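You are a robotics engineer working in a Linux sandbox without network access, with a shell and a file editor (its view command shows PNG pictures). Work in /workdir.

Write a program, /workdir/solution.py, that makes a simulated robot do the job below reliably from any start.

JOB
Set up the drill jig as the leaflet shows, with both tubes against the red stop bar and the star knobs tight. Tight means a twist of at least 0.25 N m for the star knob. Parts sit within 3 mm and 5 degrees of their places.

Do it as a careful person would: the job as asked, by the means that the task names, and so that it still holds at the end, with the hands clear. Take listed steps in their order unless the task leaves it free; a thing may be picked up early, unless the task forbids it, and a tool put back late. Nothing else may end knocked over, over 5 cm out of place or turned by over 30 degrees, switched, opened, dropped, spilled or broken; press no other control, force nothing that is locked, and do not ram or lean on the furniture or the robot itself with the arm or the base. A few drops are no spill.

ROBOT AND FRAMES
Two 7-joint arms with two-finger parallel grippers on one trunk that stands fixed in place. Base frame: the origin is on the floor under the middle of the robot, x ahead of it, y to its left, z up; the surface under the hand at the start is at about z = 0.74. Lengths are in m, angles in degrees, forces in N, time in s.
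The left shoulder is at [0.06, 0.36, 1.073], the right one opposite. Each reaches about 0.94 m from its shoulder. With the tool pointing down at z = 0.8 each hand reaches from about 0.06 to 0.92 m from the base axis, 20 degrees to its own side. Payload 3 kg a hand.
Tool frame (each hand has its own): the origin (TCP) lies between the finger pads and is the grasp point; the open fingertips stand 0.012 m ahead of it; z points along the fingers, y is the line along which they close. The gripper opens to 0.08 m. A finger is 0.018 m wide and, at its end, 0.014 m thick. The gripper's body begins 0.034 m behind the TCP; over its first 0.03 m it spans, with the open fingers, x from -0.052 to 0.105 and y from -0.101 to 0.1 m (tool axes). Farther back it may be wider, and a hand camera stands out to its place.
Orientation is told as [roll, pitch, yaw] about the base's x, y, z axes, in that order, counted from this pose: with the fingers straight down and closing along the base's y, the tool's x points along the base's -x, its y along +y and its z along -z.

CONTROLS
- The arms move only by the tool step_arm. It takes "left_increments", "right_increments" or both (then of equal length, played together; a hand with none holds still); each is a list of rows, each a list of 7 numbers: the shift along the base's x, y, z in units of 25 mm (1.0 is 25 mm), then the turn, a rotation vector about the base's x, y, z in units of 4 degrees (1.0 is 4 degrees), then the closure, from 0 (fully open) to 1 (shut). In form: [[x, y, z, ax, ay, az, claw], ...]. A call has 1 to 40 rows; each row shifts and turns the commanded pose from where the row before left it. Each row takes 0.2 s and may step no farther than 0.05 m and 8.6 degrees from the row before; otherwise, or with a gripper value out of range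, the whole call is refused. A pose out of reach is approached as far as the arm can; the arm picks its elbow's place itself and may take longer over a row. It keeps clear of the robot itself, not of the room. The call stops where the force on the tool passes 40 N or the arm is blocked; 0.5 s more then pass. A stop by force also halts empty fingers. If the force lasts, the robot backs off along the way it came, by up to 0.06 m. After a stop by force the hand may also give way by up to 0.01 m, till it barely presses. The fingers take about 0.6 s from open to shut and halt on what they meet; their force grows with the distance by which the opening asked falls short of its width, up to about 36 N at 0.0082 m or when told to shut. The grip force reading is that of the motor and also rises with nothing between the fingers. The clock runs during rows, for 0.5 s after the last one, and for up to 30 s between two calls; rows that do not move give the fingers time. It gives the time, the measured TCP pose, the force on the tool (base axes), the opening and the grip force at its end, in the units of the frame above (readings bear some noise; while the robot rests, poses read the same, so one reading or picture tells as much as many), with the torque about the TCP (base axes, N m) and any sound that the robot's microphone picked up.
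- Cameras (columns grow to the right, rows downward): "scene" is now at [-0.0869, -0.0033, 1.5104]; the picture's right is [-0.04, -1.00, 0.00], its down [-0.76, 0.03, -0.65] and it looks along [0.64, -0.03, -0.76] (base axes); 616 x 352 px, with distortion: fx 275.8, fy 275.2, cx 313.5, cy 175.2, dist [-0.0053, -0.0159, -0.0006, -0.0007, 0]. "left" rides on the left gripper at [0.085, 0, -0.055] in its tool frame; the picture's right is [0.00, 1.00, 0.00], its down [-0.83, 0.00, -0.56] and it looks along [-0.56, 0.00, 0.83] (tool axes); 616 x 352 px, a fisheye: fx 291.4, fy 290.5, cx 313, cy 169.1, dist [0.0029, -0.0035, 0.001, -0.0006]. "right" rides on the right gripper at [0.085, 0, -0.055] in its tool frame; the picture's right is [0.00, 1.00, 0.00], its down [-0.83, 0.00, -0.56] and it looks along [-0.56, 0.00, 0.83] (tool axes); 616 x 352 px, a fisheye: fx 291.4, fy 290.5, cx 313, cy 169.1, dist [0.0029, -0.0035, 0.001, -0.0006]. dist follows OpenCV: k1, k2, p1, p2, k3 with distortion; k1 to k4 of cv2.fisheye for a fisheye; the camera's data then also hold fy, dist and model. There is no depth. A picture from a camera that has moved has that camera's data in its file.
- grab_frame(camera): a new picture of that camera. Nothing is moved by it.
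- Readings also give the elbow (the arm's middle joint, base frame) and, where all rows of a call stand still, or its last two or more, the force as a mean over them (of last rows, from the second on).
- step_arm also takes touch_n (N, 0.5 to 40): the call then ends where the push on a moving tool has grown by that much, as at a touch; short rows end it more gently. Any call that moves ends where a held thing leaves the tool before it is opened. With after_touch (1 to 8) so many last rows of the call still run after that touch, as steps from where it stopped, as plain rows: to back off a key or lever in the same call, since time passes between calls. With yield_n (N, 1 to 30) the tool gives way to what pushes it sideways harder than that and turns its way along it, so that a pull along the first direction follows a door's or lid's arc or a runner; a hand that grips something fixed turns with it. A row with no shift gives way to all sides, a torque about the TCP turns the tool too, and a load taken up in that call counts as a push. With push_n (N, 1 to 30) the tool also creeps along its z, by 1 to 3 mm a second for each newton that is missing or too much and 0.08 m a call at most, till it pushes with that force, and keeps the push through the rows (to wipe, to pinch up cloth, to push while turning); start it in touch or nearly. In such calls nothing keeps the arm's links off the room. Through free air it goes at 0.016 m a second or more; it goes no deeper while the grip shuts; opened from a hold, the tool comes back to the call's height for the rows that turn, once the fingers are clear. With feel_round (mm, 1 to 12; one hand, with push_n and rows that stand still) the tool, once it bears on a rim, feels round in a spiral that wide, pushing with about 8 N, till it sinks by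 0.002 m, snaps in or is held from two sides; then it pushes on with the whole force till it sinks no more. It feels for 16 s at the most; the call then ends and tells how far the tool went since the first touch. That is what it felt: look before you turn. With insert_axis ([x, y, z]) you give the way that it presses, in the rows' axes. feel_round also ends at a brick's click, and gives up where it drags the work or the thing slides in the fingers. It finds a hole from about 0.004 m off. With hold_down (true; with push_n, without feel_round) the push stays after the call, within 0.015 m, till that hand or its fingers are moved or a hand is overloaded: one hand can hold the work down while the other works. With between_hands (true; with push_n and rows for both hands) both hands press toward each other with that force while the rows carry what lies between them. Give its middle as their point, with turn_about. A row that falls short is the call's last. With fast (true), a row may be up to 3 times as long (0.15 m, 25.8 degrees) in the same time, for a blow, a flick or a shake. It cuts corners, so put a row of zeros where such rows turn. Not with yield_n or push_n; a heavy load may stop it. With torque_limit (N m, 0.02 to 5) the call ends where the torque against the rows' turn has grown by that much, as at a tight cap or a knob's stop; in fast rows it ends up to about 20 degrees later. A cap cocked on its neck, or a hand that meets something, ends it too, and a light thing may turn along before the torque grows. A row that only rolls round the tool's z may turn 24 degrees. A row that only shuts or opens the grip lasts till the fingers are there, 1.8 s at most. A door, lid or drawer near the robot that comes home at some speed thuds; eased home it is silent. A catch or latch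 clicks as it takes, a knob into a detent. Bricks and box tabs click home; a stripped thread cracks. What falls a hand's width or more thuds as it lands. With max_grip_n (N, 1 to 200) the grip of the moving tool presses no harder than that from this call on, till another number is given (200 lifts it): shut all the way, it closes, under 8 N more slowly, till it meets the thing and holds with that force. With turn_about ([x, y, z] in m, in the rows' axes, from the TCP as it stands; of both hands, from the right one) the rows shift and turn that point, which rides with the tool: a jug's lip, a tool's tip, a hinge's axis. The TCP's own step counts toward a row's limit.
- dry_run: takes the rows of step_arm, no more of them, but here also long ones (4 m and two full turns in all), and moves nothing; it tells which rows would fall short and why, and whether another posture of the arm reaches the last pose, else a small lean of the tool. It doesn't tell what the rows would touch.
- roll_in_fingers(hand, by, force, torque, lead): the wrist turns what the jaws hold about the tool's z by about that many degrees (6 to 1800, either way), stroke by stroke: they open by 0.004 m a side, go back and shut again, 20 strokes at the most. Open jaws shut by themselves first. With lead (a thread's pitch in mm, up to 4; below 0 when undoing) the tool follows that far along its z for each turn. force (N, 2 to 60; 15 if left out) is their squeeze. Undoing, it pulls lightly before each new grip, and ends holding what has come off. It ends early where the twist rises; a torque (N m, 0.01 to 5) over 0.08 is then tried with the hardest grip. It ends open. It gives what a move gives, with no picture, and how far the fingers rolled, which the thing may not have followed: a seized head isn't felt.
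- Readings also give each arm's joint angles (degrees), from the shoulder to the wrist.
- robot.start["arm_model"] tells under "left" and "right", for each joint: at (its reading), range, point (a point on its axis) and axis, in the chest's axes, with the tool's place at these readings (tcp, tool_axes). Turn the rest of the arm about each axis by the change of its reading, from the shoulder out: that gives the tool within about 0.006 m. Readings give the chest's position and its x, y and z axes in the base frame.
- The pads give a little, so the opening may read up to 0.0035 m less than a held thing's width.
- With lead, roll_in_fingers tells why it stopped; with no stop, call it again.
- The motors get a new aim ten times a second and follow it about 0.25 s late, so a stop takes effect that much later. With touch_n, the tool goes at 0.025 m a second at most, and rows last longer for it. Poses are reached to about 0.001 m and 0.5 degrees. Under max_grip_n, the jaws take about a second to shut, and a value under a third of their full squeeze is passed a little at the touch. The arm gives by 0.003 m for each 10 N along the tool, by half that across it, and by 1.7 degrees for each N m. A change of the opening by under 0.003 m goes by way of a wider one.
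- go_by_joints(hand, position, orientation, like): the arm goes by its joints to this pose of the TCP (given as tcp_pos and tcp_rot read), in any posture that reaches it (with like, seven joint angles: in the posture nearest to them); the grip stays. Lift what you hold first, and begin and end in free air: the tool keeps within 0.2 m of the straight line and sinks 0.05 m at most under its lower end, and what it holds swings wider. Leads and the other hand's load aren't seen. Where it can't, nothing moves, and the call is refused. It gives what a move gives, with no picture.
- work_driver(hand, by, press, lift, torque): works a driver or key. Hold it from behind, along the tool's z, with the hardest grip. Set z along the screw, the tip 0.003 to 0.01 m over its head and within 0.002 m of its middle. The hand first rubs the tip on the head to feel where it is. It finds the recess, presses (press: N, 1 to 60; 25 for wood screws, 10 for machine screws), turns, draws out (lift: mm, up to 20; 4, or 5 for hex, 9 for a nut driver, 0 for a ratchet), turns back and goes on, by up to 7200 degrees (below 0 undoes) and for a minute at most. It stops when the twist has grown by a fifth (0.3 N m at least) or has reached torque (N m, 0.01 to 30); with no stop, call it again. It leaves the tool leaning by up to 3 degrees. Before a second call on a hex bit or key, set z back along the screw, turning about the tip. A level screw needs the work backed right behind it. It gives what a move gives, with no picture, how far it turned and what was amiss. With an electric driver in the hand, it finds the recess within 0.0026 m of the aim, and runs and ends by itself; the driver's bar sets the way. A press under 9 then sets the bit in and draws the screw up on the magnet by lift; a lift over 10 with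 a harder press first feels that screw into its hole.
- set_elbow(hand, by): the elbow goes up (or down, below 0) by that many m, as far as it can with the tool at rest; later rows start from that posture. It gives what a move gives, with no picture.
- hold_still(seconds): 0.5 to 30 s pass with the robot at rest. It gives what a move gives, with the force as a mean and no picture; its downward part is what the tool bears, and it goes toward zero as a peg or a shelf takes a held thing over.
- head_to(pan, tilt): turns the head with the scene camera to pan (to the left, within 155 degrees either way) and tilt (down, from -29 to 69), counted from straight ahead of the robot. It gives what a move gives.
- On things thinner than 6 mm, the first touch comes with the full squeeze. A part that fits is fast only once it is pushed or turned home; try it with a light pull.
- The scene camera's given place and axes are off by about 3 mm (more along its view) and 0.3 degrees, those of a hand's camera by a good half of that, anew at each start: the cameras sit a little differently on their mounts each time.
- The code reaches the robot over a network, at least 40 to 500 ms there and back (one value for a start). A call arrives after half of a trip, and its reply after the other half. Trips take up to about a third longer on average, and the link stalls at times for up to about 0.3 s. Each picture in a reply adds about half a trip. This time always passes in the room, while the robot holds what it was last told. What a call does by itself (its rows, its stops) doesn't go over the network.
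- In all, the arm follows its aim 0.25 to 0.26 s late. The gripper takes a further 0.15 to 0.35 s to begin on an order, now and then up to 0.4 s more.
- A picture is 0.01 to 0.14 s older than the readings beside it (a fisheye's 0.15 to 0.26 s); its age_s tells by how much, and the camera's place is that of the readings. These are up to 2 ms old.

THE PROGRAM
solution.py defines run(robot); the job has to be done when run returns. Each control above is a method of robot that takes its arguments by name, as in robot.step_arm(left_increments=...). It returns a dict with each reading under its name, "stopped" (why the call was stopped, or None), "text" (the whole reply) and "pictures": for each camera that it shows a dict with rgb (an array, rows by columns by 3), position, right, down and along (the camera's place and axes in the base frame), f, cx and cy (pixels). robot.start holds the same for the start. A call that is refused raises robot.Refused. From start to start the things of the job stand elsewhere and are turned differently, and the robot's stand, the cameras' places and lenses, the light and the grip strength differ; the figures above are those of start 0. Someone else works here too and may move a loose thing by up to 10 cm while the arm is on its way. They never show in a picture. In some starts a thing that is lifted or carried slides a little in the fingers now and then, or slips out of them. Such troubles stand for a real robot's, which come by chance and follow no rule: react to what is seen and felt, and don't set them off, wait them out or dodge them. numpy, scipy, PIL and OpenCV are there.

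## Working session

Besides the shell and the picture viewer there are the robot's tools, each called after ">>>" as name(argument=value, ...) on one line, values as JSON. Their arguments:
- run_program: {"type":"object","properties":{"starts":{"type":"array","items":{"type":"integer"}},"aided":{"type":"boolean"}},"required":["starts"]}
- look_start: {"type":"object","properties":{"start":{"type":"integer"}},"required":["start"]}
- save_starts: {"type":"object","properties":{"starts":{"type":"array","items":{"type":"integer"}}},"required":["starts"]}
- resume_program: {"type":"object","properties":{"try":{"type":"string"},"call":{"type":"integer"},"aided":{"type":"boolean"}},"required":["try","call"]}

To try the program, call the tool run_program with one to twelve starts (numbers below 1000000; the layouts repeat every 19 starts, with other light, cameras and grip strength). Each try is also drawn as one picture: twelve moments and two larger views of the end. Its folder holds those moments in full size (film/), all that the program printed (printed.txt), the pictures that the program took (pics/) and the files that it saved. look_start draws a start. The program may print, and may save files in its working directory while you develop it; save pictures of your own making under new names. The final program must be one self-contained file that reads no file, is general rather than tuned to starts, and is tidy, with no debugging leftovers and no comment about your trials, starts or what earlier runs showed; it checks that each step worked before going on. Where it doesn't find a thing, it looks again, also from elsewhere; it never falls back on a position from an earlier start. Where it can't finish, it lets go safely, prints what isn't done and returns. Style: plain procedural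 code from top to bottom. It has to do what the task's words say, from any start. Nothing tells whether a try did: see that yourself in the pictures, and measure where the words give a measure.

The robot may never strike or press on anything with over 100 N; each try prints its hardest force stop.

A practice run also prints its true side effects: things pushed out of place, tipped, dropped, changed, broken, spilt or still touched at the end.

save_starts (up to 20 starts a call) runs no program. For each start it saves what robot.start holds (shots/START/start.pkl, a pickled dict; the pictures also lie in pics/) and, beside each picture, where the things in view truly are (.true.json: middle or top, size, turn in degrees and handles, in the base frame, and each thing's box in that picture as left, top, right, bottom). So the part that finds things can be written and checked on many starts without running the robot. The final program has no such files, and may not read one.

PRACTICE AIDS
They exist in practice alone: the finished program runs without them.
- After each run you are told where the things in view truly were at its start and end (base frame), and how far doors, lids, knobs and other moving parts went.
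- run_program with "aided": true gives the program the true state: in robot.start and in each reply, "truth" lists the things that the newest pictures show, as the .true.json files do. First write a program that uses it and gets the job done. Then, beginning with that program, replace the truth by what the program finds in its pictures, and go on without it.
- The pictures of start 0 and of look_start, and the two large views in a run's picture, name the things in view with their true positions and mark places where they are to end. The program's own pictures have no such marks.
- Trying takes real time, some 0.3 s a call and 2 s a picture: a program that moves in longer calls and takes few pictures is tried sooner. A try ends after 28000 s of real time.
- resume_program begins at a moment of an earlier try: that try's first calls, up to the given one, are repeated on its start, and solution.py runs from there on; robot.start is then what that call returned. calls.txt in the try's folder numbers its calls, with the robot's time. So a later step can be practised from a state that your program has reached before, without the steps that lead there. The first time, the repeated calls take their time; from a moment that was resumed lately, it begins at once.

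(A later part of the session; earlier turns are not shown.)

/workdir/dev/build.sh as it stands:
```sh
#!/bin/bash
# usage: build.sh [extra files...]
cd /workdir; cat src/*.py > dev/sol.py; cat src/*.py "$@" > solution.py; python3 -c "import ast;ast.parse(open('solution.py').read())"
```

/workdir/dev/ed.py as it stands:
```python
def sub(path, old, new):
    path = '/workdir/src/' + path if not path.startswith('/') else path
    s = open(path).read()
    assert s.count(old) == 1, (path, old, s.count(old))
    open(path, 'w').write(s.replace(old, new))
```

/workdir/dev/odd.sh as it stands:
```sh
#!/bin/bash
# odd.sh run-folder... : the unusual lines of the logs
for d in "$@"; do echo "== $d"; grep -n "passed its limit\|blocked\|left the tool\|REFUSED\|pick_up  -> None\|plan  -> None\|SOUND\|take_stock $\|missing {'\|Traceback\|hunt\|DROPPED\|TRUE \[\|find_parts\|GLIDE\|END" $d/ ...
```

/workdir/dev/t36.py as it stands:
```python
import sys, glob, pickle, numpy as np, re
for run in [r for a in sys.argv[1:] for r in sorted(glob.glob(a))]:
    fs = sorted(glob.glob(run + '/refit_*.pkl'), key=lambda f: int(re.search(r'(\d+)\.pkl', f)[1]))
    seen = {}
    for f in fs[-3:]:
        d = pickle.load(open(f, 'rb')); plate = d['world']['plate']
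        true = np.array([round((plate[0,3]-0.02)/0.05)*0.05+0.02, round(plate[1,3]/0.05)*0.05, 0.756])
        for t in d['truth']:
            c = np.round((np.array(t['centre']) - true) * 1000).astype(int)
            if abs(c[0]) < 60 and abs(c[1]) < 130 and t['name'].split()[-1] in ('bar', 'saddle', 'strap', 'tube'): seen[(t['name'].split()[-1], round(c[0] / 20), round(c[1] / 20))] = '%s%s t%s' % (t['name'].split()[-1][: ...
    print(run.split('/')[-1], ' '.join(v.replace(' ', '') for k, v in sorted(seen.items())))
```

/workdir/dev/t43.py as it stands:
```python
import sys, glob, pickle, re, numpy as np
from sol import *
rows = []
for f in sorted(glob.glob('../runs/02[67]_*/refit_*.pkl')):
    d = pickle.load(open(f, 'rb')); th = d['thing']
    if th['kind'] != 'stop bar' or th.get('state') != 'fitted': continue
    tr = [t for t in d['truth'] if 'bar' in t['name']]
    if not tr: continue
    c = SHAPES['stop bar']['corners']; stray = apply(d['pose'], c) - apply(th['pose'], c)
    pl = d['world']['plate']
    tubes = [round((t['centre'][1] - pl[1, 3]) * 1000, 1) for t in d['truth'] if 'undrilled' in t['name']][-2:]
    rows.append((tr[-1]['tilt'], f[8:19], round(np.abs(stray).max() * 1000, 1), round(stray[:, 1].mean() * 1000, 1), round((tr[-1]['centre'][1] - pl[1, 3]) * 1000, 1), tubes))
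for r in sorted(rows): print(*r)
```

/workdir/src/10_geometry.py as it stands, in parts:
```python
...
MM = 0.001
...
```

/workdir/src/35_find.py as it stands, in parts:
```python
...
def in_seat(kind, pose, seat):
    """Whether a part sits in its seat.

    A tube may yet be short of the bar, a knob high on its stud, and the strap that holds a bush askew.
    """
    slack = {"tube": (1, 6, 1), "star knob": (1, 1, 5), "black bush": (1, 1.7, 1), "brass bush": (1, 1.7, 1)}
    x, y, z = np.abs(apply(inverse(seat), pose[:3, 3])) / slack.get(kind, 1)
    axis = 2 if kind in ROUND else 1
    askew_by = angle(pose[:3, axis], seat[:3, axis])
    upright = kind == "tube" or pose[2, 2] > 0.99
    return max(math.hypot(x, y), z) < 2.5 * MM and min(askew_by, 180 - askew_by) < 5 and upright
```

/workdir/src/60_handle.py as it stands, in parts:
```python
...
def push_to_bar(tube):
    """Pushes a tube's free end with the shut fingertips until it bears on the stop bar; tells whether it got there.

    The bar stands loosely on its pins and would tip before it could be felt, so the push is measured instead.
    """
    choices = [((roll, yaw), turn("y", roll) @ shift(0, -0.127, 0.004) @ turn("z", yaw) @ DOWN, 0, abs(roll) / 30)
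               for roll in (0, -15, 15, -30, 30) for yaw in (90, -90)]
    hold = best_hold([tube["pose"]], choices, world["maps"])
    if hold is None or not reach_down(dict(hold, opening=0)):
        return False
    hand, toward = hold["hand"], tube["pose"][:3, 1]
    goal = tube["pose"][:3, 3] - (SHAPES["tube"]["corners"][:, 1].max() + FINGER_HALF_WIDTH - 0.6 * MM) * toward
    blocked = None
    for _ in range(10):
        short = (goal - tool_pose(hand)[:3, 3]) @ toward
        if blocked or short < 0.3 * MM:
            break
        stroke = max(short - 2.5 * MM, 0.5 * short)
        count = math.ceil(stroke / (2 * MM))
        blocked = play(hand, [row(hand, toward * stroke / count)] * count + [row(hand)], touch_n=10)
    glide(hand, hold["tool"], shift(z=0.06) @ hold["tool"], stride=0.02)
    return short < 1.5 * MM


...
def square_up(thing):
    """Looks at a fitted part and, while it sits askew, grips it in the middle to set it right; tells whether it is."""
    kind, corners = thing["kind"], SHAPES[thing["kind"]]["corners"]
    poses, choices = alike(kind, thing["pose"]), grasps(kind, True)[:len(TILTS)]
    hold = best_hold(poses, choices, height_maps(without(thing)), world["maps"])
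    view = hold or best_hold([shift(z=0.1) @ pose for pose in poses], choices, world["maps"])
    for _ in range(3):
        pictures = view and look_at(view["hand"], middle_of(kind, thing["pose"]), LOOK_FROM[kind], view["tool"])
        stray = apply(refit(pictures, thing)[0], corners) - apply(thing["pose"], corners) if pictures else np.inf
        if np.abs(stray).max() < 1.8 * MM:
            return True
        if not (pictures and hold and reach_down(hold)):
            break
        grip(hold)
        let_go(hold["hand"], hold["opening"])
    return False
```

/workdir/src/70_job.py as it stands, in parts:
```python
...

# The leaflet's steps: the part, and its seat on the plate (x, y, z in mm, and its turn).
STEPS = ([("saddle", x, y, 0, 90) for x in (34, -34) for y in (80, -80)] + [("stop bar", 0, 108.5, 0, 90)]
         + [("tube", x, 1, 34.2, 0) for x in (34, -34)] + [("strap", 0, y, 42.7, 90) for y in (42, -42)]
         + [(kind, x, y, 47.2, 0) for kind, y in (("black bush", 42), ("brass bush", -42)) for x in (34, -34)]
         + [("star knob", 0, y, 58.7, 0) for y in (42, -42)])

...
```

```bash
cd /workdir/dev && python3 - <<'E'
from ed import sub
sub('60_handle.py', 'FINGER_HALF_WIDTH - 0.6 * MM)', 'FINGER_HALF_WIDTH - 0.2 * MM)')
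sub('60_handle.py', 'np.abs(stray).max() < 1.8 * MM', 'np.abs(stray).max() < 2 * MM')
E
cd .. && dev/build.sh dev/trace.py && sed -n '1,94p' src/10_geometry.py | head -100
```

```text
"""Sets up the drill jig as its leaflet shows.

Order: four saddles, stop bar, two tubes, two straps, two black bushes, two brass bushes, two
star knobs. Things are found by fitting their known shapes to camera pictures. Poses are 4 x 4
matrices in metres; shapes are given in millimetres.
"""
import itertools
import math
import re

import cv2
import numpy as np
from scipy.spatial import ConvexHull
from scipy.spatial.transform import Rotation

MM = 0.001
CELL = 2 * MM
HANDS = ("left", "right")
SIDE = {"left": 1, "right": -1}
DOWN = np.diag([-1.0, 1.0, -1.0, 1.0])

# What the program knows at the moment: the last readings, calibration, and the things found.
world = {}


# ---------------------------------------------------------------------------- poses

def shift(x=0.0, y=0.0, z=0.0):
    pose = np.eye(4)
    pose[:3, 3] = x, y, z
    return pose


def spin(vector):
    """The pose turned by a rotation vector in radians."""
    pose = np.eye(4)
    pose[:3, :3] = cv2.Rodrigues(np.asarray(vector, float))[0]
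    return pose


def turn(axis, degrees):
    return spin(np.eye(3)["xyz".index(axis)] * math.radians(degrees))


def inverse(pose):
    return np.linalg.inv(pose)


def apply(pose, points):
    return points @ pose[:3, :3].T + pose[:3, 3]


def placed_at(pose, place):
    pose = pose.copy()
    pose[:3, 3] = place
    return pose


def turn_between(a, b):
    """The rotation vector in degrees (base axes) that takes pose a to pose b."""
    return Rotation.from_matrix(b[:3, :3] @ a[:3, :3].T).as_rotvec(degrees=True)


def length(vector):
    return float(np.linalg.norm(vector))


def unit(vectors):
    return vectors / (np.linalg.norm(vectors, axis=-1, keepdims=True) + 1e-12)


def angle(a, b):
    return math.degrees(math.acos(np.clip(unit(a) @ unit(b), -1, 1)))


def heading(vector):
    return math.degrees(math.atan2(vector[1], vector[0]))


# ---------------------------------------------------------------------------- shapes

def prism(outline, low, high, axis=2, smooth=False):
    """An outline drawn out along an axis: its edges, and the planes of its convex hull."""
    outline = np.array(outline, float)
    following = np.roll(outline, -1, 0)
    if np.sum(outline[:, 0] * following[:, 1] - outline[:, 1] * following[:, 0]) < 0:
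        outline = outline[::-1]
    axes = np.roll(np.eye(3), 2 - axis, axis=0)
    foot, top = (np.c_[outline, np.full(len(outline), z)] @ axes * MM for z in (low, high))
    run = np.roll(foot, -1, 0) - foot
    walls = unit(np.cross(run, axes[2]))
    edges = []
    for i, wall in enumerate(walls):
        edges.append((foot[i], foot[i] + run[i], wall, -axes[2], False))
```

>>> run_program(starts=[87,88,89,90,91,92,93,94], aided=true)

```text
start 87: the program ran to its end; ended at 1775 s after 655 calls; force stops 0; side effects: none; picture: runs/028_start87/film.png
truly, at the start (base frame, m): tube saddle middle [0.558, 0.358, 0.755], turned 94.0 degrees; tube saddle middle [0.44, 0.117, 0.755], turned 57.0 degrees; tube saddle middle [0.777, 0.51, 0.755], turned 55.0 degrees; tube saddle middle [0.604, 0.239, 0.755], turned 106.0 degrees; stop bar middle [0.755, 0.154, 0.762], turned 16.0 degrees; undrilled tube middle [0.515, -0.197, 0.757], turned 92.0 degrees; undrilled tube middle [0.7, -0.25, 0.77], turned -90.0 degrees; clamp strap middle [0.452, 0.279, 0.748], turned 9.0 degrees; drill bush middle [0.49, 0.179, 0.751], turned 176.0 degrees; drill bush middle [0.606, -0.392, 0.751], turned 0.0 degrees; clamp strap middle [0.568, 0.54, 0.748], turned -136.0 degrees; drill bush middle [0.468, -0.052, 0.751], turned -144.0 degrees; drill bush middle [0.425, -0.041, 0.751], turned 9.0 degrees; star knob middle [0.398, -0.16, 0.758], turned 66.0 degrees; star knob middle [0.462, -0.256, 0.758], turned -140.0 degrees
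truly, at the end (base frame, m): tube saddle middle [0.586, 0.13, 0.771], turned 90.0 degrees; tube saddle middle [0.654, 0.13, 0.771], turned 90.0 degrees; tube saddle middle [0.586, -0.03, 0.771], turned -90.0 degrees; tube saddle middle [0.654, -0.03, 0.771], turned -90.0 degrees; stop bar middle [0.62, 0.159, 0.778], turned -90.0 degrees; undrilled tube middle [0.586, 0.051, 0.79], turned -90.0 degrees; undrilled tube middle [0.654, 0.051, 0.79], turned -90.0 degrees; clamp strap middle [0.62, 0.092, 0.806], turned -91.0 degrees; drill bush middle [0.655, 0.091, 0.815], turned -163.0 degrees; drill bush middle [0.587, 0.093, 0.815], turned 29.0 degrees; clamp strap middle [0.619, 0.008, 0.806], turned 90.0 degrees; drill bush middle [0.654, 0.008, 0.815], turned -129.0 degrees; drill bush middle [0.585, 0.008, 0.815], turned 22.0 degrees; star knob middle [0.62, 0.092, 0.833], turned -56.0 degrees; star knob middle [0.62, 0.008, 0.833], turned 119.0 degrees

start 88: the program ran to its end; ended at 1830 s after 715 calls; force stops 0; side effects: none; picture: runs/028_start88/film.png
truly, at the start (base frame, m): tube saddle middle [0.513, 0.313, 0.755], turned -144.0 degrees; tube saddle middle [0.596, 0.333, 0.755], turned 87.0 degrees; tube saddle middle [0.376, -0.042, 0.755], turned -80.0 degrees; tube saddle middle [0.381, 0.214, 0.755], turned 5.0 degrees; stop bar middle [0.669, 0.19, 0.762], turned 89.0 degrees; undrilled tube middle [0.59, -0.3, 0.77], turned -90.0 degrees; undrilled tube middle [0.65, -0.3, 0.77], turned -90.0 degrees; clamp strap middle [0.701, 0.054, 0.748], turned -158.0 degrees; drill bush middle [0.515, -0.486, 0.751], turned -172.0 degrees; drill bush middle [0.438, -0.407, 0.749], turned -176.0 degrees; clamp strap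 middle [0.777, 0.321, 0.748], turned -9.0 degrees; drill bush middle [0.419, 0.002, 0.751], turned -76.0 degrees; drill bush middle [0.47, -0.159, 0.751], turned -108.0 degrees; star knob middle [0.449, -0.25, 0.763], turned -90.0 degrees; star knob middle [0.575, -0.496, 0.758], turned -105.0 degrees; leaflet middle [0.871, -0.083, 0.873], turned -87.0 degrees
truly, at the end (base frame, m): tube saddle middle [0.604, -0.079, 0.771], turned -90.0 degrees; tube saddle middle [0.536, 0.08, 0.771], turned -90.0 degrees; tube saddle middle [0.536, -0.08, 0.771], turned -90.0 degrees; tube saddle middle [0.604, 0.08, 0.771], turned 90.0 degrees; stop bar middle [0.57, 0.11, 0.779], turned 90.0 degrees; undrilled tube middle [0.536, 0.002, 0.79], turned -90.0 degrees; undrilled tube middle [0.604, 0.001, 0.79], turned -90.0 degrees; clamp strap middle [0.569, 0.042, 0.806], turned -91.0 degrees; drill bush middle [0.603, 0.042, 0.815], turned -81.0 degrees; drill bush middle [0.535, 0.043, 0.815], turned 113.0 degrees; clamp strap middle [0.569, -0.041, 0.806], turned -90.0 degrees; drill bush middle [0.603, -0.041, 0.815], turned 133.0 degrees; drill bush middle [0.535, -0.041, 0.815], turned 112.0 degrees; star knob middle [0.57, 0.042, 0.833], turned 56.0 degrees; star knob middle [0.57, -0.042, 0.833], turned 128.0 degrees

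start 89: the program ran to its end; ended at 1442 s after 621 calls; force stops 1, the hardest at 40 N; side effects: none; picture: runs/028_start89/film.png
truly, at the start (base frame, m): tube saddle middle [0.728, 0.129, 0.755], turned 30.0 degrees; tube saddle middle [0.603, 0.298, 0.755], turned -174.0 degrees; tube saddle middle [0.838, 0.398, 0.755], turned -160.0 degrees; tube saddle middle [0.595, 0.448, 0.755], turned -26.0 degrees; stop bar middle [0.764, 0.282, 0.762], turned 20.0 degrees; undrilled tube middle [0.64, -0.2, 0.77], turned -90.0 degrees; undrilled tube middle [0.7, -0.2, 0.77], turned -90.0 degrees; clamp strap middle [0.517, 0.302, 0.748], turned 123.0 degrees; drill bush middle [0.403, -0.053, 0.751], turned -28.0 degrees; drill bush middle [0.452, 0.2, 0.751], turned -101.0 degrees; clamp strap middle [0.637, 0.609, 0.748], turned -145.0 degrees; drill bush middle [0.5, -0.219, 0.756], turned 37.0 degrees; drill bush middle [0.463, 0.023, 0.751], turned -141.0 degrees; star knob middle [0.427, -0.169, 0.758], turned 28.0 degrees; star knob middle [0.507, -0.335, 0.758], turned -12.0 degrees
truly, at the end (base frame, m): tube saddle middle [0.586, 0.18, 0.771], turned 90.0 degrees; tube saddle middle [0.654, 0.18, 0.771], turned 90.0 degrees; tube saddle middle [0.586, 0.02, 0.771], turned 90.0 degrees; tube saddle middle [0.654, 0.02, 0.771], turned -90.0 degrees; stop bar middle [0.62, 0.21, 0.779], turned -90.0 degrees; undrilled tube middle [0.586, 0.102, 0.79], turned -90.0 degrees; undrilled tube middle [0.654, 0.101, 0.79], turned -90.0 degrees; clamp strap middle [0.619, 0.059, 0.806], turned 91.0 degrees; drill bush middle [0.586, 0.142, 0.815], turned -84.0 degrees; drill bush middle [0.653, 0.143, 0.815], turned -39.0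 degrees; clamp strap middle [0.619, 0.143, 0.806], turned 91.0 degrees; drill bush middle [0.585, 0.058, 0.815], turned -22.0 degrees; drill bush middle [0.654, 0.059, 0.815], turned 159.0 degrees; star knob middle [0.62, 0.058, 0.833], turned -68.0 degrees; star knob middle [0.62, 0.142, 0.833], turned -112.0 degrees

start 90: the program ran to its end; ended at 2145 s after 876 calls; force stops 1, the hardest at 40 N; side effects: none; picture: runs/028_start90/film.png
truly, at the start (base frame, m): tube saddle middle [0.635, 0.324, 0.755], turned -37.0 degrees; tube saddle middle [0.56, 0.385, 0.755], turned -10.0 degrees; tube saddle middle [0.592, 0.58, 0.755], turned 57.0 degrees; tube saddle middle [0.653, 0.411, 0.755], turned -14.0 degrees; stop bar middle [0.774, 0.107, 0.762], turned 20.0 degrees; undrilled tube middle [0.64, -0.2, 0.77], turned -90.0 degrees; undrilled tube middle [0.783, -0.231, 0.755], turned 126.0 degrees; clamp strap middle [0.47, 0.197, 0.748], turned -114.0 degrees; drill bush middle [0.418, 0.058, 0.751], turned 5.0 degrees; drill bush middle [0.684, -0.055, 0.751], turned 73.0 degrees; clamp strap middle [0.558, 0.47, 0.748], turned 74.0 degrees; drill bush middle [0.47, 0.117, 0.751], turned 179.0 degrees; drill bush middle [0.512, -0.03, 0.749], turned 89.0 degrees; star knob middle [0.448, -0.076, 0.758], turned -106.0 degrees; star knob middle [0.466, -0.214, 0.758], turned -175.0 degrees
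truly, at the end (base frame, m): tube saddle middle [0.654, 0.181, 0.771], turned 90.0 degrees; tube saddle middle [0.586, 0.021, 0.771], turned 90.0 degrees; tube saddle middle [0.586, 0.18, 0.771], turned -90.0 degrees; tube saddle middle [0.654, 0.021, 0.771], turned -90.0 degrees; stop bar middle [0.62, 0.209, 0.779], turned -90.0 degrees; undrilled tube middle [0.586, 0.101, 0.79], turned -90.0 degrees; undrilled tube middle [0.654, 0.101, 0.79], turned -90.0 degrees; clamp strap middle [0.619, 0.058, 0.806], turned 90.0 degrees; drill bush middle [0.654, 0.143, 0.815], turned 21.0 degrees; drill bush middle [0.585, 0.143, 0.815], turned 23.0 degrees; clamp strap middle [0.619, 0.143, 0.806], turned -89.0 degrees; drill bush middle [0.654, 0.058, 0.815], turned -156.0 degrees; drill bush middle [0.586, 0.058, 0.815], turned -22.0 degrees; star knob middle [0.62, 0.142, 0.833], turned -65.0 degrees; star knob middle [0.62, 0.058, 0.833], turned 87.0 degrees

start 91: the program ran to its end; ended at 1557 s after 675 calls; force stops 0; side effects: none; picture: runs/028_start91/film.png
truly, at the start (base frame, m): tube saddle middle [0.75, 0.374, 0.755], turned 26.0 degrees; tube saddle middle [0.428, 0.373, 0.755], turned -52.0 degrees; tube saddle middle [0.755, 0.19, 0.755], turned -16.0 degrees; tube saddle middle [0.526, 0.216, 0.755], turned 159.0 degrees; stop bar middle [0.657, 0.278, 0.762], turned 79.0 degrees; undrilled tube middle [0.64, -0.25, 0.77], turned -90.0 degrees; undrilled tube middle [0.766, -0.314, 0.752], turned 44.0 degrees; clamp strap middle [0.556, 0.352, 0.748], turned -117.0 degrees; drill bush middle [0.439, 0.136, 0.751], turned -178.0 degrees; drill bush middle [0.783, -0.157, 0.751], turned 18.0 degrees; clamp strap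 middle [0.531, 0.532, 0.748], turned -126.0 degrees; drill bush middle [0.777, -0.051, 0.751], turned -79.0 degrees; drill bush middle [0.512, -0.088, 0.749], turned 93.0 degrees; star knob middle [0.499, -0.2, 0.763], turned -90.0 degrees; star knob middle [0.494, -0.381, 0.758], turned -140.0 degrees
truly, at the end (base frame, m): tube saddle middle [0.654, 0.13, 0.771], turned 90.0 degrees; tube saddle middle [0.654, -0.03, 0.771], turned -90.0 degrees; tube saddle middle [0.586, 0.13, 0.771], turned -90.0 degrees; tube saddle middle [0.586, -0.03, 0.771], turned 90.0 degrees; stop bar middle [0.62, 0.16, 0.779], turned -90.0 degrees; undrilled tube middle [0.586, 0.052, 0.79], turned -90.0 degrees; undrilled tube middle [0.654, 0.051, 0.79], turned 90.0 degrees; clamp strap middle [0.619, 0.093, 0.806], turned -90.0 degrees; drill bush middle [0.654, 0.092, 0.815], turned -60.0 degrees; drill bush middle [0.586, 0.093, 0.815], turned 49.0 degrees; clamp strap middle [0.619, 0.008, 0.806], turned -89.0 degrees; drill bush middle [0.653, 0.009, 0.815], turned 100.0 degrees; drill bush middle [0.586, 0.008, 0.815], turned -112.0 degrees; star knob middle [0.62, 0.092, 0.833], turned 25.0 degrees; star knob middle [0.62, 0.008, 0.833], turned 55.0 degrees

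start 92: the program ran to its end; ended at 2097 s after 782 calls; force stops 0; side effects: none; picture: runs/028_start92/film.png
truly, at the start (base frame, m): tube saddle middle [0.765, -0.069, 0.755], turned 86.0 degrees; tube saddle middle [0.486, -0.011, 0.755], turned -67.0 degrees; tube saddle middle [0.534, 0.321, 0.755], turned 43.0 degrees; tube saddle middle [0.578, 0.463, 0.755], turned 159.0 degrees; stop bar middle [0.686, 0.23, 0.762], turned 71.0 degrees; undrilled tube middle [0.64, -0.3, 0.77], turned -90.0 degrees; undrilled tube middle [0.764, -0.335, 0.752], turned 91.0 degrees; clamp strap middle [0.466, 0.106, 0.748], turned 99.0 degrees; drill bush middle [0.48, -0.426, 0.751], turned -12.0 degrees; drill bush middle [0.723, -0.149, 0.751], turned 19.0 degrees; clamp strap middle [0.822, 0.299, 0.748], turned -152.0 degrees; drill bush middle [0.4, -0.241, 0.751], turned 18.0 degrees; drill bush middle [0.693, -0.338, 0.755], turned -161.0 degrees; star knob middle [0.499, -0.25, 0.763], turned -90.0 degrees; star knob middle [0.548, -0.404, 0.758], turned 49.0 degrees
truly, at the end (base frame, m): tube saddle middle [0.586, 0.08, 0.771], turned -90.0 degrees; tube saddle middle [0.586, -0.08, 0.771], turned 90.0 degrees; tube saddle middle [0.654, 0.08, 0.771], turned -90.0 degrees; tube saddle middle [0.654, -0.08, 0.771], turned 90.0 degrees; stop bar middle [0.62, 0.109, 0.779], turned -90.0 degrees; undrilled tube middle [0.586, 0.001, 0.79], turned -90.0 degrees; undrilled tube middle [0.654, 0.001, 0.79], turned 90.0 degrees; clamp strap middle [0.621, 0.043, 0.806], turned 90.0 degrees; drill bush middle [0.586, 0.043, 0.815], turned -22.0 degrees; drill bush middle [0.654, 0.043, 0.815], turned -159.0 degrees; clamp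 strap middle [0.62, -0.041, 0.806], turned -90.0 degrees; drill bush middle [0.654, -0.042, 0.815], turned -13.0 degrees; drill bush middle [0.586, -0.041, 0.815], turned 65.0 degrees; star knob middle [0.62, 0.042, 0.833], turned -139.0 degrees; star knob middle [0.62, -0.042, 0.833], turned -52.0 degrees

start 93: the program ran to its end; ended at 1514 s after 606 calls; force stops 0; side effects: none; picture: runs/028_start93/film.png
truly, at the start (base frame, m): tube saddle middle [0.478, -0.001, 0.755], turned -177.0 degrees; tube saddle middle [0.556, 0.347, 0.755], turned -83.0 degrees; tube saddle middle [0.598, 0.238, 0.755], turned -116.0 degrees; tube saddle middle [0.723, 0.445, 0.755], turned 147.0 degrees; stop bar middle [0.848, 0.068, 0.762], turned -176.0 degrees; undrilled tube middle [0.69, -0.25, 0.77], turned -90.0 degrees; undrilled tube middle [0.751, -0.351, 0.765], turned -88.0 degrees; clamp strap middle [0.834, 0.338, 0.748], turned 180.0 degrees; drill bush middle [0.537, 0.016, 0.751], turned -29.0 degrees; drill bush middle [0.498, -0.173, 0.751], turned -64.0 degrees; clamp strap middle [0.719, 0.276, 0.748], turned -36.0 degrees; drill bush middle [0.477, -0.262, 0.751], turned 33.0 degrees; drill bush middle [0.645, -0.255, 0.751], turned -50.0 degrees; star knob middle [0.49, -0.112, 0.758], turned 173.0 degrees; star knob middle [0.545, -0.239, 0.763], turned 91.0 degrees
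truly, at the end (base frame, m): tube saddle middle [0.704, -0.029, 0.771], turned 90.0 degrees; tube saddle middle [0.636, -0.03, 0.771], turned 90.0 degrees; tube saddle middle [0.636, 0.13, 0.771], turned 90.0 degrees; tube saddle middle [0.704, 0.13, 0.771], turned -90.0 degrees; stop bar middle [0.67, 0.159, 0.779], turned -90.0 degrees; undrilled tube middle [0.636, 0.051, 0.79], turned -90.0 degrees; undrilled tube middle [0.704, 0.051, 0.79], turned -90.0 degrees; clamp strap middle [0.67, 0.009, 0.806], turned 90.0 degrees; drill bush middle [0.636, 0.092, 0.815], turned 175.0 degrees; drill bush middle [0.704, 0.094, 0.815], turned -77.0 degrees; clamp strap middle [0.67, 0.093, 0.806], turned 91.0 degrees; drill bush middle [0.705, 0.009, 0.815], turned -52.0 degrees; drill bush middle [0.637, 0.009, 0.815], turned -36.0 degrees; star knob middle [0.67, 0.092, 0.833], turned -165.0 degrees; star knob middle [0.67, 0.008, 0.833], turned 112.0 degrees

start 94: the program ran to its end; ended at 1787 s after 661 calls; force stops 0; side effects: none; picture: runs/028_start94/film.png
truly, at the start (base frame, m): tube saddle middle [0.464, 0.105, 0.755], turned -150.0 degrees; tube saddle middle [0.509, 0.459, 0.755], turned -12.0 degrees; tube saddle middle [0.437, 0.281, 0.755], turned -76.0 degrees; tube saddle middle [0.471, 0.194, 0.755], turned 113.0 degrees; stop bar middle [0.756, 0.18, 0.762], turned 155.0 degrees; undrilled tube middle [0.64, -0.25, 0.77], turned -90.0 degrees; undrilled tube middle [0.7, -0.25, 0.77], turned -90.0 degrees; clamp strap middle [0.639, 0.496, 0.748], turned 106.0 degrees; drill bush middle [0.526, -0.144, 0.751], turned -12.0 degrees; drill bush middle [0.575, -0.132, 0.751], turned -35.0 degrees; clamp strap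 middle [0.6, 0.35, 0.748], turned -75.0 degrees; drill bush middle [0.757, -0.197, 0.751], turned -171.0 degrees; drill bush middle [0.41, -0.201, 0.751], turned -121.0 degrees; star knob middle [0.499, -0.2, 0.763], turned -90.0 degrees; star knob middle [0.535, -0.384, 0.758], turned -31.0 degrees; leaflet middle [0.937, -0.036, 0.873], turned -86.0 degrees
truly, at the end (base frame, m): tube saddle middle [0.654, -0.03, 0.771], turned -90.0 degrees; tube saddle middle [0.586, 0.13, 0.771], turned 90.0 degrees; tube saddle middle [0.586, -0.03, 0.771], turned 90.0 degrees; tube saddle middle [0.654, 0.13, 0.771], turned 90.0 degrees; stop bar middle [0.62, 0.16, 0.779], turned -90.0 degrees; undrilled tube middle [0.586, 0.052, 0.79], turned -90.0 degrees; undrilled tube middle [0.654, 0.051, 0.79], turned -90.0 degrees; clamp strap middle [0.619, 0.093, 0.806], turned 90.0 degrees; drill bush middle [0.653, 0.093, 0.815], turned 156.0 degrees; drill bush middle [0.586, 0.093, 0.815], turned 157.0 degrees; clamp strap middle [0.619, 0.008, 0.806], turned -90.0 degrees; drill bush middle [0.585, 0.008, 0.815], turned -70.0 degrees; drill bush middle [0.653, 0.009, 0.815], turned 15.0 degrees; star knob middle [0.62, 0.092, 0.833], turned -27.0 degrees; star knob middle [0.62, 0.008, 0.833], turned 6.0 degrees
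```

```bash
cd /workdir; W=200 N=26 dev/odd.sh runs/028_* | grep -v "take_stock\|END" | sed 's/step_arm {} //; s/F\[.*STOP stopped in row/../' | cut -c1-150; cd dev; python3 t36.py '../runs/028_*' | sed 's/sad.*//'; sed -i 's/02\[67\]/028/' t43.py; OMP_NUM_THREADS=1 python3 t43.py | cut -d' ' -f1-4 | tr '\n' ';'
```

```text
== runs/028_start87
132:  [253 556s] pick_up  -> None 
135:  [265 580s] hunt tube TRUE [-105, -247, 1] tilt 124 | 0.62/1.2/0  0.24/21.8/0
136:  [277 610s] hunt close tube TRUE [-105, -247, 1] tilt 124 | 0.54/1.1/12
186:  [365 791s] pick_up  -> None 
189:  [378 816s] hunt strap TRUE [20, 539, -8] tilt 0 | 1.14/0.5/0  0.14/232.5/87L  0.11/54.7/90
190:  [390 857s] hunt close strap TRUE [20, 539, -8] tilt 0 | 1.16/0.3/0
== runs/028_start88
== runs/028_start89
67:   [171 310s] step_arm {'push_n': 15} LP[-33.8, 79.3, 30.3][0, 0, -90] .. 3 (left hand): the force on the tool passed its limit at 40 N (the readin
== runs/028_start90
69:    [168 339s] LP[-56.5, 264.4, 46.6][0, 0, 54] .. 9 (left hand): the held thing left the tool 
74:  [183 363s] hunt saddle TRUE [-59, 284, -1] tilt 0 | 0.95/0.6/0
75:  [195 411s] hunt close saddle TRUE [-59, 284, -1] tilt 0 | 0.94/0.5/0
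102:   [248 517s] step_arm {'touch_n': 6} LP[-33.9, -80.2, 32.6][0, 0, -180] .. 3 (left hand): the force on the tool passed its limit at 40 N (the rea
106:    [252 527s] LP[-59.1, -23.3, 46.0][0, 0, -151] .. 11 (left hand): the held thing left the tool 
112:  [267 556s] hunt saddle TRUE [-44, -62, 15] tilt 0 | 0.69/0.4/0
113:  [279 608s] hunt close saddle TRUE [-44, -62, 15] tilt 0 | 0.74/0.5/0
287:    [608 1244s] LP[-109.0, -115.4, 50.1][0, -1, -23] .. 8 (left hand): the held thing left the tool 
292:  [623 1270s] hunt brass bush TRUE [-146, -127, -5] tilt 180 | 0.74/0.7/179
293:  [635 1298s] hunt close brass bush TRUE [-146, -127, -5] tilt 180 | 0.79/0.8/179
386:    [804 1813s] RP[-66.7, -274.8, 63.6][0, 0, 29] .. 11 (right hand): the held thing left the tool 
391:  [819 1838s] hunt star knob TRUE [-108, -293, 7] tilt 0 | 0.92/0.7/0
392:  [831 1872s] hunt close star knob TRUE [-108, -293, 7] tilt 0 | 0.76/0.7/0
== runs/028_start91
172:  [338 600s] pick_up  -> None 
175:  [351 620s] hunt strap TRUE [-33, 456, -8] tilt 0 | 1.17/0.4/0
176:  [363 659s] hunt close strap TRUE [-33, 456, -8] tilt 0 | 1.19/0.2/0
== runs/028_start92
80:  [172 388s] pick_up  -> None 
83:  [185 414s] hunt saddle TRUE [-173, -98, -1] tilt 0 | 0.88/1.3/0  0.18/104.0/89  0.17/219.9/89
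84:  [197 461s] hunt close saddle TRUE [-173, -98, -1] tilt 0 | 0.85/0.5/0
129:  [286 652s] hunt tube TRUE [34, -2, 35] tilt 2 | 0.65/2.2/0
130:  [298 685s] hunt close tube TRUE [34, -2, 35] tilt 2 | 0.52/2.4/18
145:  [329 753s] hunt tube TRUE [34, -3, 35] tilt 2 | 0.67/2.2/0  0.21/189.2/0
146:  [341 786s] hunt close tube TRUE [34, -3, 35] tilt 2 | 0.60/2.5/0
285:  [601 1365s] pick_up  -> None 
288:  [614 1387s] hunt brass bush TRUE [73, -338, -1] tilt 0 | 0.90/0.9/0  0.16/244.6/45L  0.12/238.8/45L
289:  [626 1417s] hunt close brass bush TRUE [73, -338, -1] tilt 0 | 0.92/0.8/0
== runs/028_start93
== runs/028_start94
191:    [379 790s] RP[117.6, -149.7, 55.1][0, 0, 24] .. 12 (right hand): the held thing left the tool 
196:  [394 818s] hunt black bush TRUE [93, -212, -7] tilt 90 | 0.64/0.8/89
197:  [406 855s] hunt close black bush TRUE [93, -212, -7] tilt 90 | 0.79/0.4/89
028_start87 bar[0,109,22]t0 
028_start88 bar[0,109,23]t0 bar[0,110,23]t2 
028_start89 bar[0,109,23]t1 bar[0,110,23]t3 
028_start90 bar[0,109,23]t1 
028_start91 bar[0,109,23]t1 bar[0,110,23]t3 
028_start92 bar[0,109,23]t0 
028_start93 bar[0,109,23]t0 
028_start94 bar[0,109,23]t1 bar[0,110,23]t3 
0 028_start88 0.5 0.4;0 028_start88 0.7 0.4;0 028_start88 0.7 0.6;0 028_start89 0.6 0.3;0 028_start89 0.6 0.4;0 028_start90 0.5 0.1;0 028_start90 0.6 0.0;0 028_start91 0.6 0.5;0 028_start92 0.6 0.1;0 028_start93 0.4 0.4;0 028_start93 0.8 0.7;0 028_start94 0.9 0.8;1 028_start87 0.7 0.4;1 028_start87 1.0 0.4;1 028_start91 0.8 0.8;1 028_start92 1.0 0.4;1 028_start94 1.1 0.9;
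```

```bash
cd /workdir && for s in 89 90; do grep -n -B12 -A12 "passed its limit\|passed" runs/028_start$s/log.txt | grep -v dry_run | cut -c1-200 | head -34; echo; done
```

```text
55- [145 268s] move_part  -> True 
56-[145 268s] do_step  -> True 
57-[145 268s] do_step ((saddle, -34, 80, 0, 90))
58- [145 268s] plan  -> (3.05, saddle:looseP[727.8, 128.7, 740.0][0, 0, 30], {left c1.5 w30/50 P[727.8, 128.7, 770.5][0, 0, -150]}, {left c1.5 w30/37 P[585.8, 180.2, 786.5][0, 0, -90]}, True) 
59- [145 268s] move_part 
60-   [149 277s] refit saddle 1 moved [-0. -0.  0.] [-0.   0.  -0.2] score 0.65 P[727.8, 128.6, 740.0][0, 0, 30]
61-   [156 291s] step_arm {'touch_n': 5} LP[107.7, 27.2, 16.4][0, 0, -150] F[0.1, 0.1, 0.8] op49.9 g0  
62-  [159 294s] pick_up  -> P[0.3, 0.0, 30.2][180, 0, 0] 
63-   [160 294s] TRUE in hand saddle [ 0.4  0.1 -0.1] tilt 0 yaw 30.0 op29.7
64-   [162 302s] carry  -> True 
65-   [163 302s] TRUE in hand saddle [ 0.4 -0.6 -0.5] tilt 0 yaw 90.0 op29.7
66-   [170 309s] step_arm {'touch_n': 6} LP[-33.7, 79.2, 40.2][0, 0, -90] F[-0.3, 0.3, -2.4] op29.7 g27 STOP stopped in row 5 (left hand): touch 
67:   [171 310s] step_arm {'push_n': 15} LP[-33.8, 79.3, 30.3][0, 0, -90] F[-1.7, 0.9, 0.7] op29.7 g27 STOP stopped in row 3 (left hand): the force on the tool passed its limit at 40 N (the readings a
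68-  [171 310s] put_in_place  -> True 
69-  [175 314s] refit saddle 1 moved [ 0.3 -0.   0. ] [-0.   0.   0.3] score 0.55 P[586.2, 180.2, 756.0][0, 0, 90]
70- [175 314s] move_part  -> True 
71-[175 314s] do_step  -> True 
72-[175 314s] do_step ((saddle, -34, -80, 0, 90))
73- [175 314s] plan  -> (3.71, saddle:looseP[837.9, 398.4, 740.0][0, 0, 21], {left c2.0 w30/50 P[834.1, 397.0, 766.5][0, 0, 21]}, {left c1.8 w30/37 P[586.0, 24.2, 782.4][0, 0, -90]}, True) 
74- [175 314s] move_part 
75-   [179 322s] refit saddle 1 moved [ 0.5 -0.1  0. ] [-0.   0.  -0.2] score 0.77 P[838.4, 398.3, 740.0][0, 0, 20]
76-   [184 335s] step_arm {'touch_n': 5} LP[216.0, 295.6, 12.5][0, 0, 20] F[0.4, 0.3, 0.5] op49.9 g0  
77-  [186 338s] pick_up  -> P[-4.1, 0.0, 27.6][180, 0, 0] 
78-   [187 338s] TRUE in hand saddle [ 0.5  0.  -0.3] tilt 0 yaw -159.0 op29.7
79-   [189 346s] carry  -> True 

90-[220 459s] do_step ((saddle, -34, -80, 0, 90))
91- [220 459s] plan  -> (0.00137, saddle:looseP[561.5, 384.1, 740.2][0, 0, 161], {left c0.0 w24/44 P[561.5, 384.1, 757.7][0, 0, 71]}, {left c0.0 w24/31 P[586.1, 20.3, 773.6][0, 0, -180]}, True) 
92- [220 459s] move_part 
93-   [224 470s] refit saddle 1 moved [-0.3  0.4  0. ] [-0.  -0.   0.9] score 0.89 P[561.2, 384.5, 740.2][0, 0, 161]
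94-   [230 486s] step_arm {'touch_n': 5} LP[-57.9, 285.5, -0.8][0, 0, 71] F[0.5, 0.6, -0.6] op44.0 g0  
95-  [232 489s] pick_up  -> P[0.0, 0.0, 17.2][-180, 0, -90] 
96-   [233 489s] TRUE in hand saddle [0.6 0.3 0.2] tilt 0 yaw -19.0 op24.0
98-   [237 503s] carry  -> True 
99-   [238 503s] TRUE in hand saddle [ 0.5 -0.3 -0. ] tilt 0 yaw 90.0 op24.0
100-   [245 512s] step_arm {'touch_n': 6} LP[-33.5, -80.3, 36.0][0, 0, 180] F[3.1, -0.3, -0.6] op23.7 g24 STOP stopped in row 3 (left hand): touch 
101-   [246 514s] step_arm {'push_n': 15} LP[-33.7, -79.9, 35.6][0, 0, 180] F[1.5, 0.6, 13.4] op23.7 g25  
102:   [248 517s] step_arm {'touch_n': 6} LP[-33.9, -80.2, 32.6][0, 0, -180] F[0.8, -0.2, 0.4] op23.8 g25 STOP stopped in row 3 (left hand): the force on the tool passed its limit at 40 N (the reading
103-   [249 523s] step_arm {'push_n': 15, 'feel_round': 4} LP[-33.8, -80.6, 32.6][0, 0, 180] F[0.6, 0.0, 0.4] op23.8 g25 STOP stopped in row 8 (left hand): it sank and bears again, or is held from two
104-  [249 523s] put_in_place  -> False 
105-   [250 523s] TRUE in hand saddle [-0.4 -0.2 15.5] tilt 0 yaw 90.0 op23.8
106-    [252 527s] step_arm {} LP[-59.1, -23.3, 46.0][0, 0, -151] F[0.1, 0.3, 0.4] op0.1 g20 STOP stopped in row 11 (left hand): the held thing left the tool 
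107-   [252 527s] carry  -> False 
108-  [252 527s] set_down  -> {left c0.0 w24/31 P[512.0, 330.3, 757.6][0, 0, -90]} 
109- [254 530s] move_part  -> False 
110- [254 530s] find_again (saddle:looseP[560.9, 77.0, 784.9][0, 0, 119], P[586.1, 20.3, 756.1][0, 0, 90])
111-  [267 556s] refit saddle 3 moved [ 2.8  0.1 -3.3] [-0.  -0.  -8.2] score 0.21 P[589.0, 20.3, 752.8][0, 0, 82]
112-  [267 556s] hunt saddle TRUE [-44, -62, 15] tilt 0 | 0.69/0.4/0
113-  [279 608s] hunt close saddle TRUE [-44, -62, 15] tilt 0 | 0.74/0.5/0
114- [279 608s] find_again  -> True cpu33
```

```bash
cd /workdir && sed -n '116,165p' runs/028_start92/log.txt | grep -v dry_run | cut -c1-210; sed -n '281,285p' runs/028_start92/log.txt | cut -c1-200;  sed -n '128,141p' runs/028_start87/log.txt | cut -c1-200
```

```text
 [250 574s] plan  -> (0.00229, tube:looseP[764.0, -334.8, 754.7][0, 0, 1], {right c0.0 w25/45 P[764.0, -334.8, 759.2][0, 0, 91]}, {right c0.0 w25/32 P[653.9, 1.3, 794.9][0, 0, 90]}, True) 
 [250 574s] move_part 
   [255 587s] refit tube 1 moved [ 0.5 -0.7 -0. ] [-0.  -0.  -0.1] score 0.90 P[764.4, -335.5, 754.7][0, 0, 1]
   [261 603s] step_arm {'touch_n': 5} RP[145.2, -335.0, 3.2][0, 0, 91] F[-0.2, 0.5, -0.1] op45.0 g0  
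  [265 609s] pick_up  -> P[0.1, 0.0, 4.4][-180, 0, -90] 
   [266 609s] TRUE in hand tube [-0.8  0.3  2.4] tilt 0 yaw 91.0 op24.4
   [268 619s] carry  -> True 
   [269 619s] TRUE in hand tube [-1.   0.3  1.7] tilt 0 yaw 90.0 op24.4
   [271 623s] step_arm {'touch_n': 3} RP[32.8, -2.8, 41.8][0, 0, 90] F[0.9, 0.7, -2.5] op24.4 g21 STOP stopped in row 5 (right hand): touch 
  [271 623s] put_in_place  -> True 
 [273 627s] move_part  -> False 
 [273 627s] find_again (tube:looseP[653.9, 1.3, 790.4][0, 0, 0], P[653.9, 1.3, 790.4][0, 0, 0])
  [286 652s] refit tube 3 moved [-0.2 -2.5  2.6] [-0.   0.  -0.1] score 0.92 P[653.6, -1.2, 793.0][0, 0, 0]
  [286 652s] hunt tube TRUE [34, -2, 35] tilt 2 | 0.65/2.2/0
  [298 685s] hunt close tube TRUE [34, -2, 35] tilt 2 | 0.52/2.4/18
 [298 685s] find_again  -> True cpu7
 [298 685s] plan  -> (0.00677, tube:looseP[653.8, -1.0, 793.2][0, -19, 0], {right c0.0 w25/45 P[653.8, -1.0, 797.7][0, 0, 90]}, {right c0.0 w25/32 P[653.9, 1.3, 794.9][0, 0, 90]}, True) 
 [298 685s] move_part 
   [301 692s] refit tube 1 moved [ 0.4 -1.8  0. ] [ 0.   0.  -0.1] score 0.81 P[654.2, -2.8, 793.2][0, -19, 0]
   [306 707s] step_arm {'touch_n': 5} RP[34.4, -3.2, 42.0][0, 0, 89] F[-0.2, 0.7, -0.6] op44.8 g0  
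  [307 710s] pick_up  -> P[-0.1, 0.0, 5.0][-180, 0, -90] 
   [308 710s] TRUE in hand tube [-0.7 -0.   1.9] tilt 2 yaw 90.0 op24.5
   [310 718s] carry  -> True 
   [311 718s] TRUE in hand tube [-0.9  0.3  2.8] tilt 2 yaw 90.0 op24.5
   [314 724s] step_arm {'touch_n': 3} RP[34.1, -4.5, 42.0][0, 0, 90] F[0.3, 0.1, -3.2] op24.5 g21 STOP stopped in row 5 (right hand): touch 
  [314 724s] put_in_place  -> True 
 [316 727s] move_part  -> False 
 [316 727s] find_again (tube:looseP[653.9, 1.3, 790.4][0, 0, 0], P[653.9, 1.3, 790.4][0, 0, 0])
  [329 753s] refit tube 3 moved [ 0.4 -3.5  2.5] [ 0.   0.  -0.1] score 0.91 P[654.3, -2.3, 792.9][0, 0, 0]
  [329 753s] hunt tube TRUE [34, -3, 35] tilt 2 | 0.67/2.2/0  0.21/189.2/0
  [341 786s] hunt close tube TRUE [34, -3, 35] tilt 2 | 0.60/2.5/0
 [341 786s] find_again  -> True cpu8
 [341 786s] plan  -> (0.00782, tube:looseP[654.4, -2.4, 793.4][0, 0, 0], {left c0.0 w25/45 P[654.4, -2.4, 797.9][0, 0, -90]}, {left c0.0 w25/32 P[653.9, 1.3, 794.9][0, 0, -90]}, True) 
 [341 786s] move_part 
   [346 798s] refit tube 1 moved [0.  0.8 0. ] [ 0.  -0.  -0.2] score 0.82 P[654.4, -1.5, 793.4][0, 0, 0]
   [351 814s] step_arm {'touch_n': 5} LP[34.9, -2.7, 42.7][0, 0, -90] F[-0.2, 0.3, 0.3] op44.6 g0  
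  [354 818s] pick_up  -> P[-0.3, 0.0, 4.4][-180, 0, -90] 
   [355 818s] TRUE in hand tube [-1.5 -0.   2.2] tilt 3 yaw 90.0 op24.6
   [357 827s] carry  -> True 
   [358 827s] TRUE in hand tube [-0.9  0.3  3.2] tilt 3 yaw 90.0 op24.6
   [361 832s] step_arm {'touch_n': 3} LP[34.3, -3.6, 41.5][0, 0, -90] F[0.9, -0.7, -3.0] op24.6 g21 STOP stopped in row 5 (left hand): touch 
  [361 832s] put_in_place  -> True 
  [365 838s] refit tube 1 moved [-0.1 -3.   0. ] [-0. -0. -0.] score 0.84 P[653.7, -1.7, 790.4][0, 0, 180]
 [365 838s] move_part  -> True 
  [372 859s] step_arm {'touch_n': 5} RP[34.1, -126.3, 39.4][0, 0, 90] F[-0.1, 0.0, 0.2] op0.0 g16  
  [374 863s] step_arm {'touch_n': 10} RP[34.0, -109.9, 38.5][0, 0, 90] F[-0.3, -0.1, -0.2] op0.0 g15  
  [375 864s] step_arm {'touch_n': 10} RP[34.2, -109.4, 38.6][0, 0, 90] F[1.1, -1.2, 1.5] op0.0 g16  
  [376 865s] step_arm {'touch_n': 10} RP[34.2, -108.7, 38.8][0, 0, 90] F[-0.1, -1.6, 0.1] op0.0 g15  
  [377 867s] step_arm {'touch_n': 10} RP[34.3, -108.3, 38.8][0, 0, 90] F[0.6, -2.2, 0.0] op0.0 g16  
  [378 868s] step_arm {'touch_n': 10} RP[34.3, -108.2, 38.8][0, 0, 90] F[-0.3, -2.6, 0.4] op0.0 g16  
 [589 1327s] plan  -> (21.2, brass bush:looseP[694.6, -334.8, 767.2][-180, 0, 179], {right c3.8 w12/32 P[696.6, -327.9, 770.8][0, 45, 74]}, {right c5.6 w12/19 P[493.1, -141.7, 757.7][0, -15, 180]}, Fa
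 [589 1327s] move_part 
   [594 1347s] refit brass bush 1 moved [-3.  -4.4  0. ] [ 0. -0. -0.] score 0.66 P[691.6, -339.2, 767.2][-180, 0, 179]
   [600 1363s] step_arm {'touch_n': 5} RP[73.5, -333.3, 14.9][0, 45, 74] F[0.4, 1.4, 0.0] op31.9 g0 STOP stopped in row 13 (right hand): touch 
  [601 1365s] pick_up  -> None 
[248 543s] do_step ((tube, -34, 1, 34.2, 0))
 [248 543s] plan  -> (2.93, tube:looseP[515.1, -197.0, 758.9][0, 0, 1], {right c1.6 w25/45 P[514.6, -177.0, 768.4][0, 0, -89]}, {right c1.3 w25/32 P[585.9, 31.4, 799.7][0, 0, 90]}, True) 
 [248 543s] move_part 
   [253 556s] refit tube 1 moved [-0.1  0.9 -0. ] [ 0.   0.  -0.1] score 0.69 P[515.0, -196.1, 758.9][0, 0, 1]
  [253 556s] pick_up  -> None 
 [253 556s] move_part  -> False 
 [253 556s] find_again (tube:looseP[515.1, -197.0, 758.9][0, 0, 1], P[586.0, 51.4, 790.2][0, 0, 0])
  [265 580s] hunt tube TRUE [-105, -247, 1] tilt 124 | 0.62/1.2/0  0.24/21.8/0
  [277 610s] hunt close tube TRUE [-105, -247, 1] tilt 124 | 0.54/1.1/12
 [277 610s] find_again  -> True cpu10
 [277 610s] plan  -> (3.02, tube:looseP[515.2, -196.9, 758.1][0, 12, 1], {right c1.7 w25/45 P[513.7, -177.0, 765.5][8, 0, -89]}, {right c1.3 w25/32 P[585.9, 31.4, 797.7][0, 0, 90]}, True) 
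 [277 610s] move_part 
   [281 620s] refit tube 1 moved [-0.2  0.6  0. ] [-0.  -0.  -0.1] score 0.62 P[515.0, -196.3, 758.1][0, 12, 1]
   [286 635s] step_arm {'touch_n': 5} RP[-105.1, -226.2, 10.6][8, 0, -89] F[-0.7, 0.9, 0.8] op45.1 g0  
```

```bash
cd /workdir/dev && python3 - <<'E'
from ed import sub
sub('35_find.py', '"tube": (1, 6, 1)', '"tube": (1, 6, 1.8)')
sub('60_handle.py', 'FINGER_HALF_WIDTH - 0.2 * MM)', 'FINGER_HALF_WIDTH)')
sub('70_job.py', '''# The leaflet's steps: the part, and its seat on the plate (x, y, z in mm, and its turn).
STEPS = ([("saddle", x, y, 0, 90) for x in (34, -34) for y in (80, -80)] + [("stop bar", 0, 108.5, 0, 90)]
         + [("tube", x, 1, 34.2, 0) for x in (34, -34)] + [("strap", 0, y, 42.7, 90) for y in (42, -42)]
''', '''# The leaflet's steps: the part, and its seat on the plate (x, y, z in mm, and its turn).
# The knobs' twist draws the nearer tube toward the bar, so that one is pushed a little less.
STEPS = ([("saddle", x, y, 0, 90) for x in (34, -34) for y in (80, -80)] + [("stop bar", 0, 108.5, 0, 90)]
         + [("tube", 34, 1.2, 34.2, 0), ("tube", -34, 0.8, 34.2, 0)] + [("strap", 0, y, 42.7, 90) for y in (42, -42)]
''')
E
cat mkdrop.sh; cat drop.py; cd ..; grep -h -A7 "held thing l" runs/02[1-8]_*/log.txt | grep -o "find_again ([a-z ]*" | sort | uniq -c; grep -c DROPPED runs/02[1-8]_*/log.txt | grep -v ":0"
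```

```text
#!/bin/bash
# mkdrop.sh p seed from kinds -> /tmp/drop.py
(echo; echo "DROP_P, DROP_SEED, DROP_FROM, DROP_KINDS = $1, $2, $3, ${4:-None}"; cat /workdir/dev/drop.py) > /tmp/drop.py


# ======================================================================== practice drops
_D = {"armed": False, "rng": None, "done": set(), "p": DROP_P}
_carry2, _glide2 = carry, glide
def carry(kind, held, put, pose):
    if _D["rng"] is None: _D["rng"] = np.random.default_rng(int(abs(world["mount"]["left"][0, 3]) * 1e9) + DROP_SEED)
    n = len(parts("fitted"))
    _D["armed"] = n not in _D["done"] and _D["rng"].random() < _D["p"] and (DROP_KINDS is None or kind in DROP_KINDS)
    _D["done"].add(n)
    try: return _carry2(kind, held, put, pose)
    finally: _D["armed"] = False
def glide(hand, *poses, **k):
    if not (_D["armed"] and len(poses) > 10): return _glide2(hand, *poses, **k)
    _D["armed"] = False; rng = _D["rng"]
    i = int(rng.integers(DROP_FROM, len(poses) - 2))
    last = poses[i] @ turn("y", rng.uniform(-25, 25)) @ turn("x", rng.uniform(-12, 12))
    if not _glide2(hand, *poses[:i], shift(z=0.012) @ last): return False
    set_opening(hand, 0.08); _glide2(hand, shift(z=0.03) @ tool_pose(hand)); world["claw"][hand] = 1.0; play(hand, [row(hand)] * 2)
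    _say("DROPPED at row", i, _rel(hand))
    world["reading"] = dict(world["reading"], stopped="practice drop")
    return False
      3 find_again (black bush
      5 find_again (brass bush
      6 find_again (saddle
      8 find_again (star knob
      1 find_again (stop bar
      5 find_again (tube
runs/022_start39/log.txt:6
runs/022_start43/log.txt:2
runs/022_start45/log.txt:2
runs/022_start47/log.txt:5
runs/022_start48/log.txt:2
runs/022_start49/log.txt:3
```

```bash
cd /workdir && cp solution.py /tmp/solution_last_trace.py; dev/mkdrop.sh 0.5 11 2 '("tube","stop bar","strap","star knob")' && dev/build.sh dev/trace.py /tmp/drop.py
```

```text
(no output)
```

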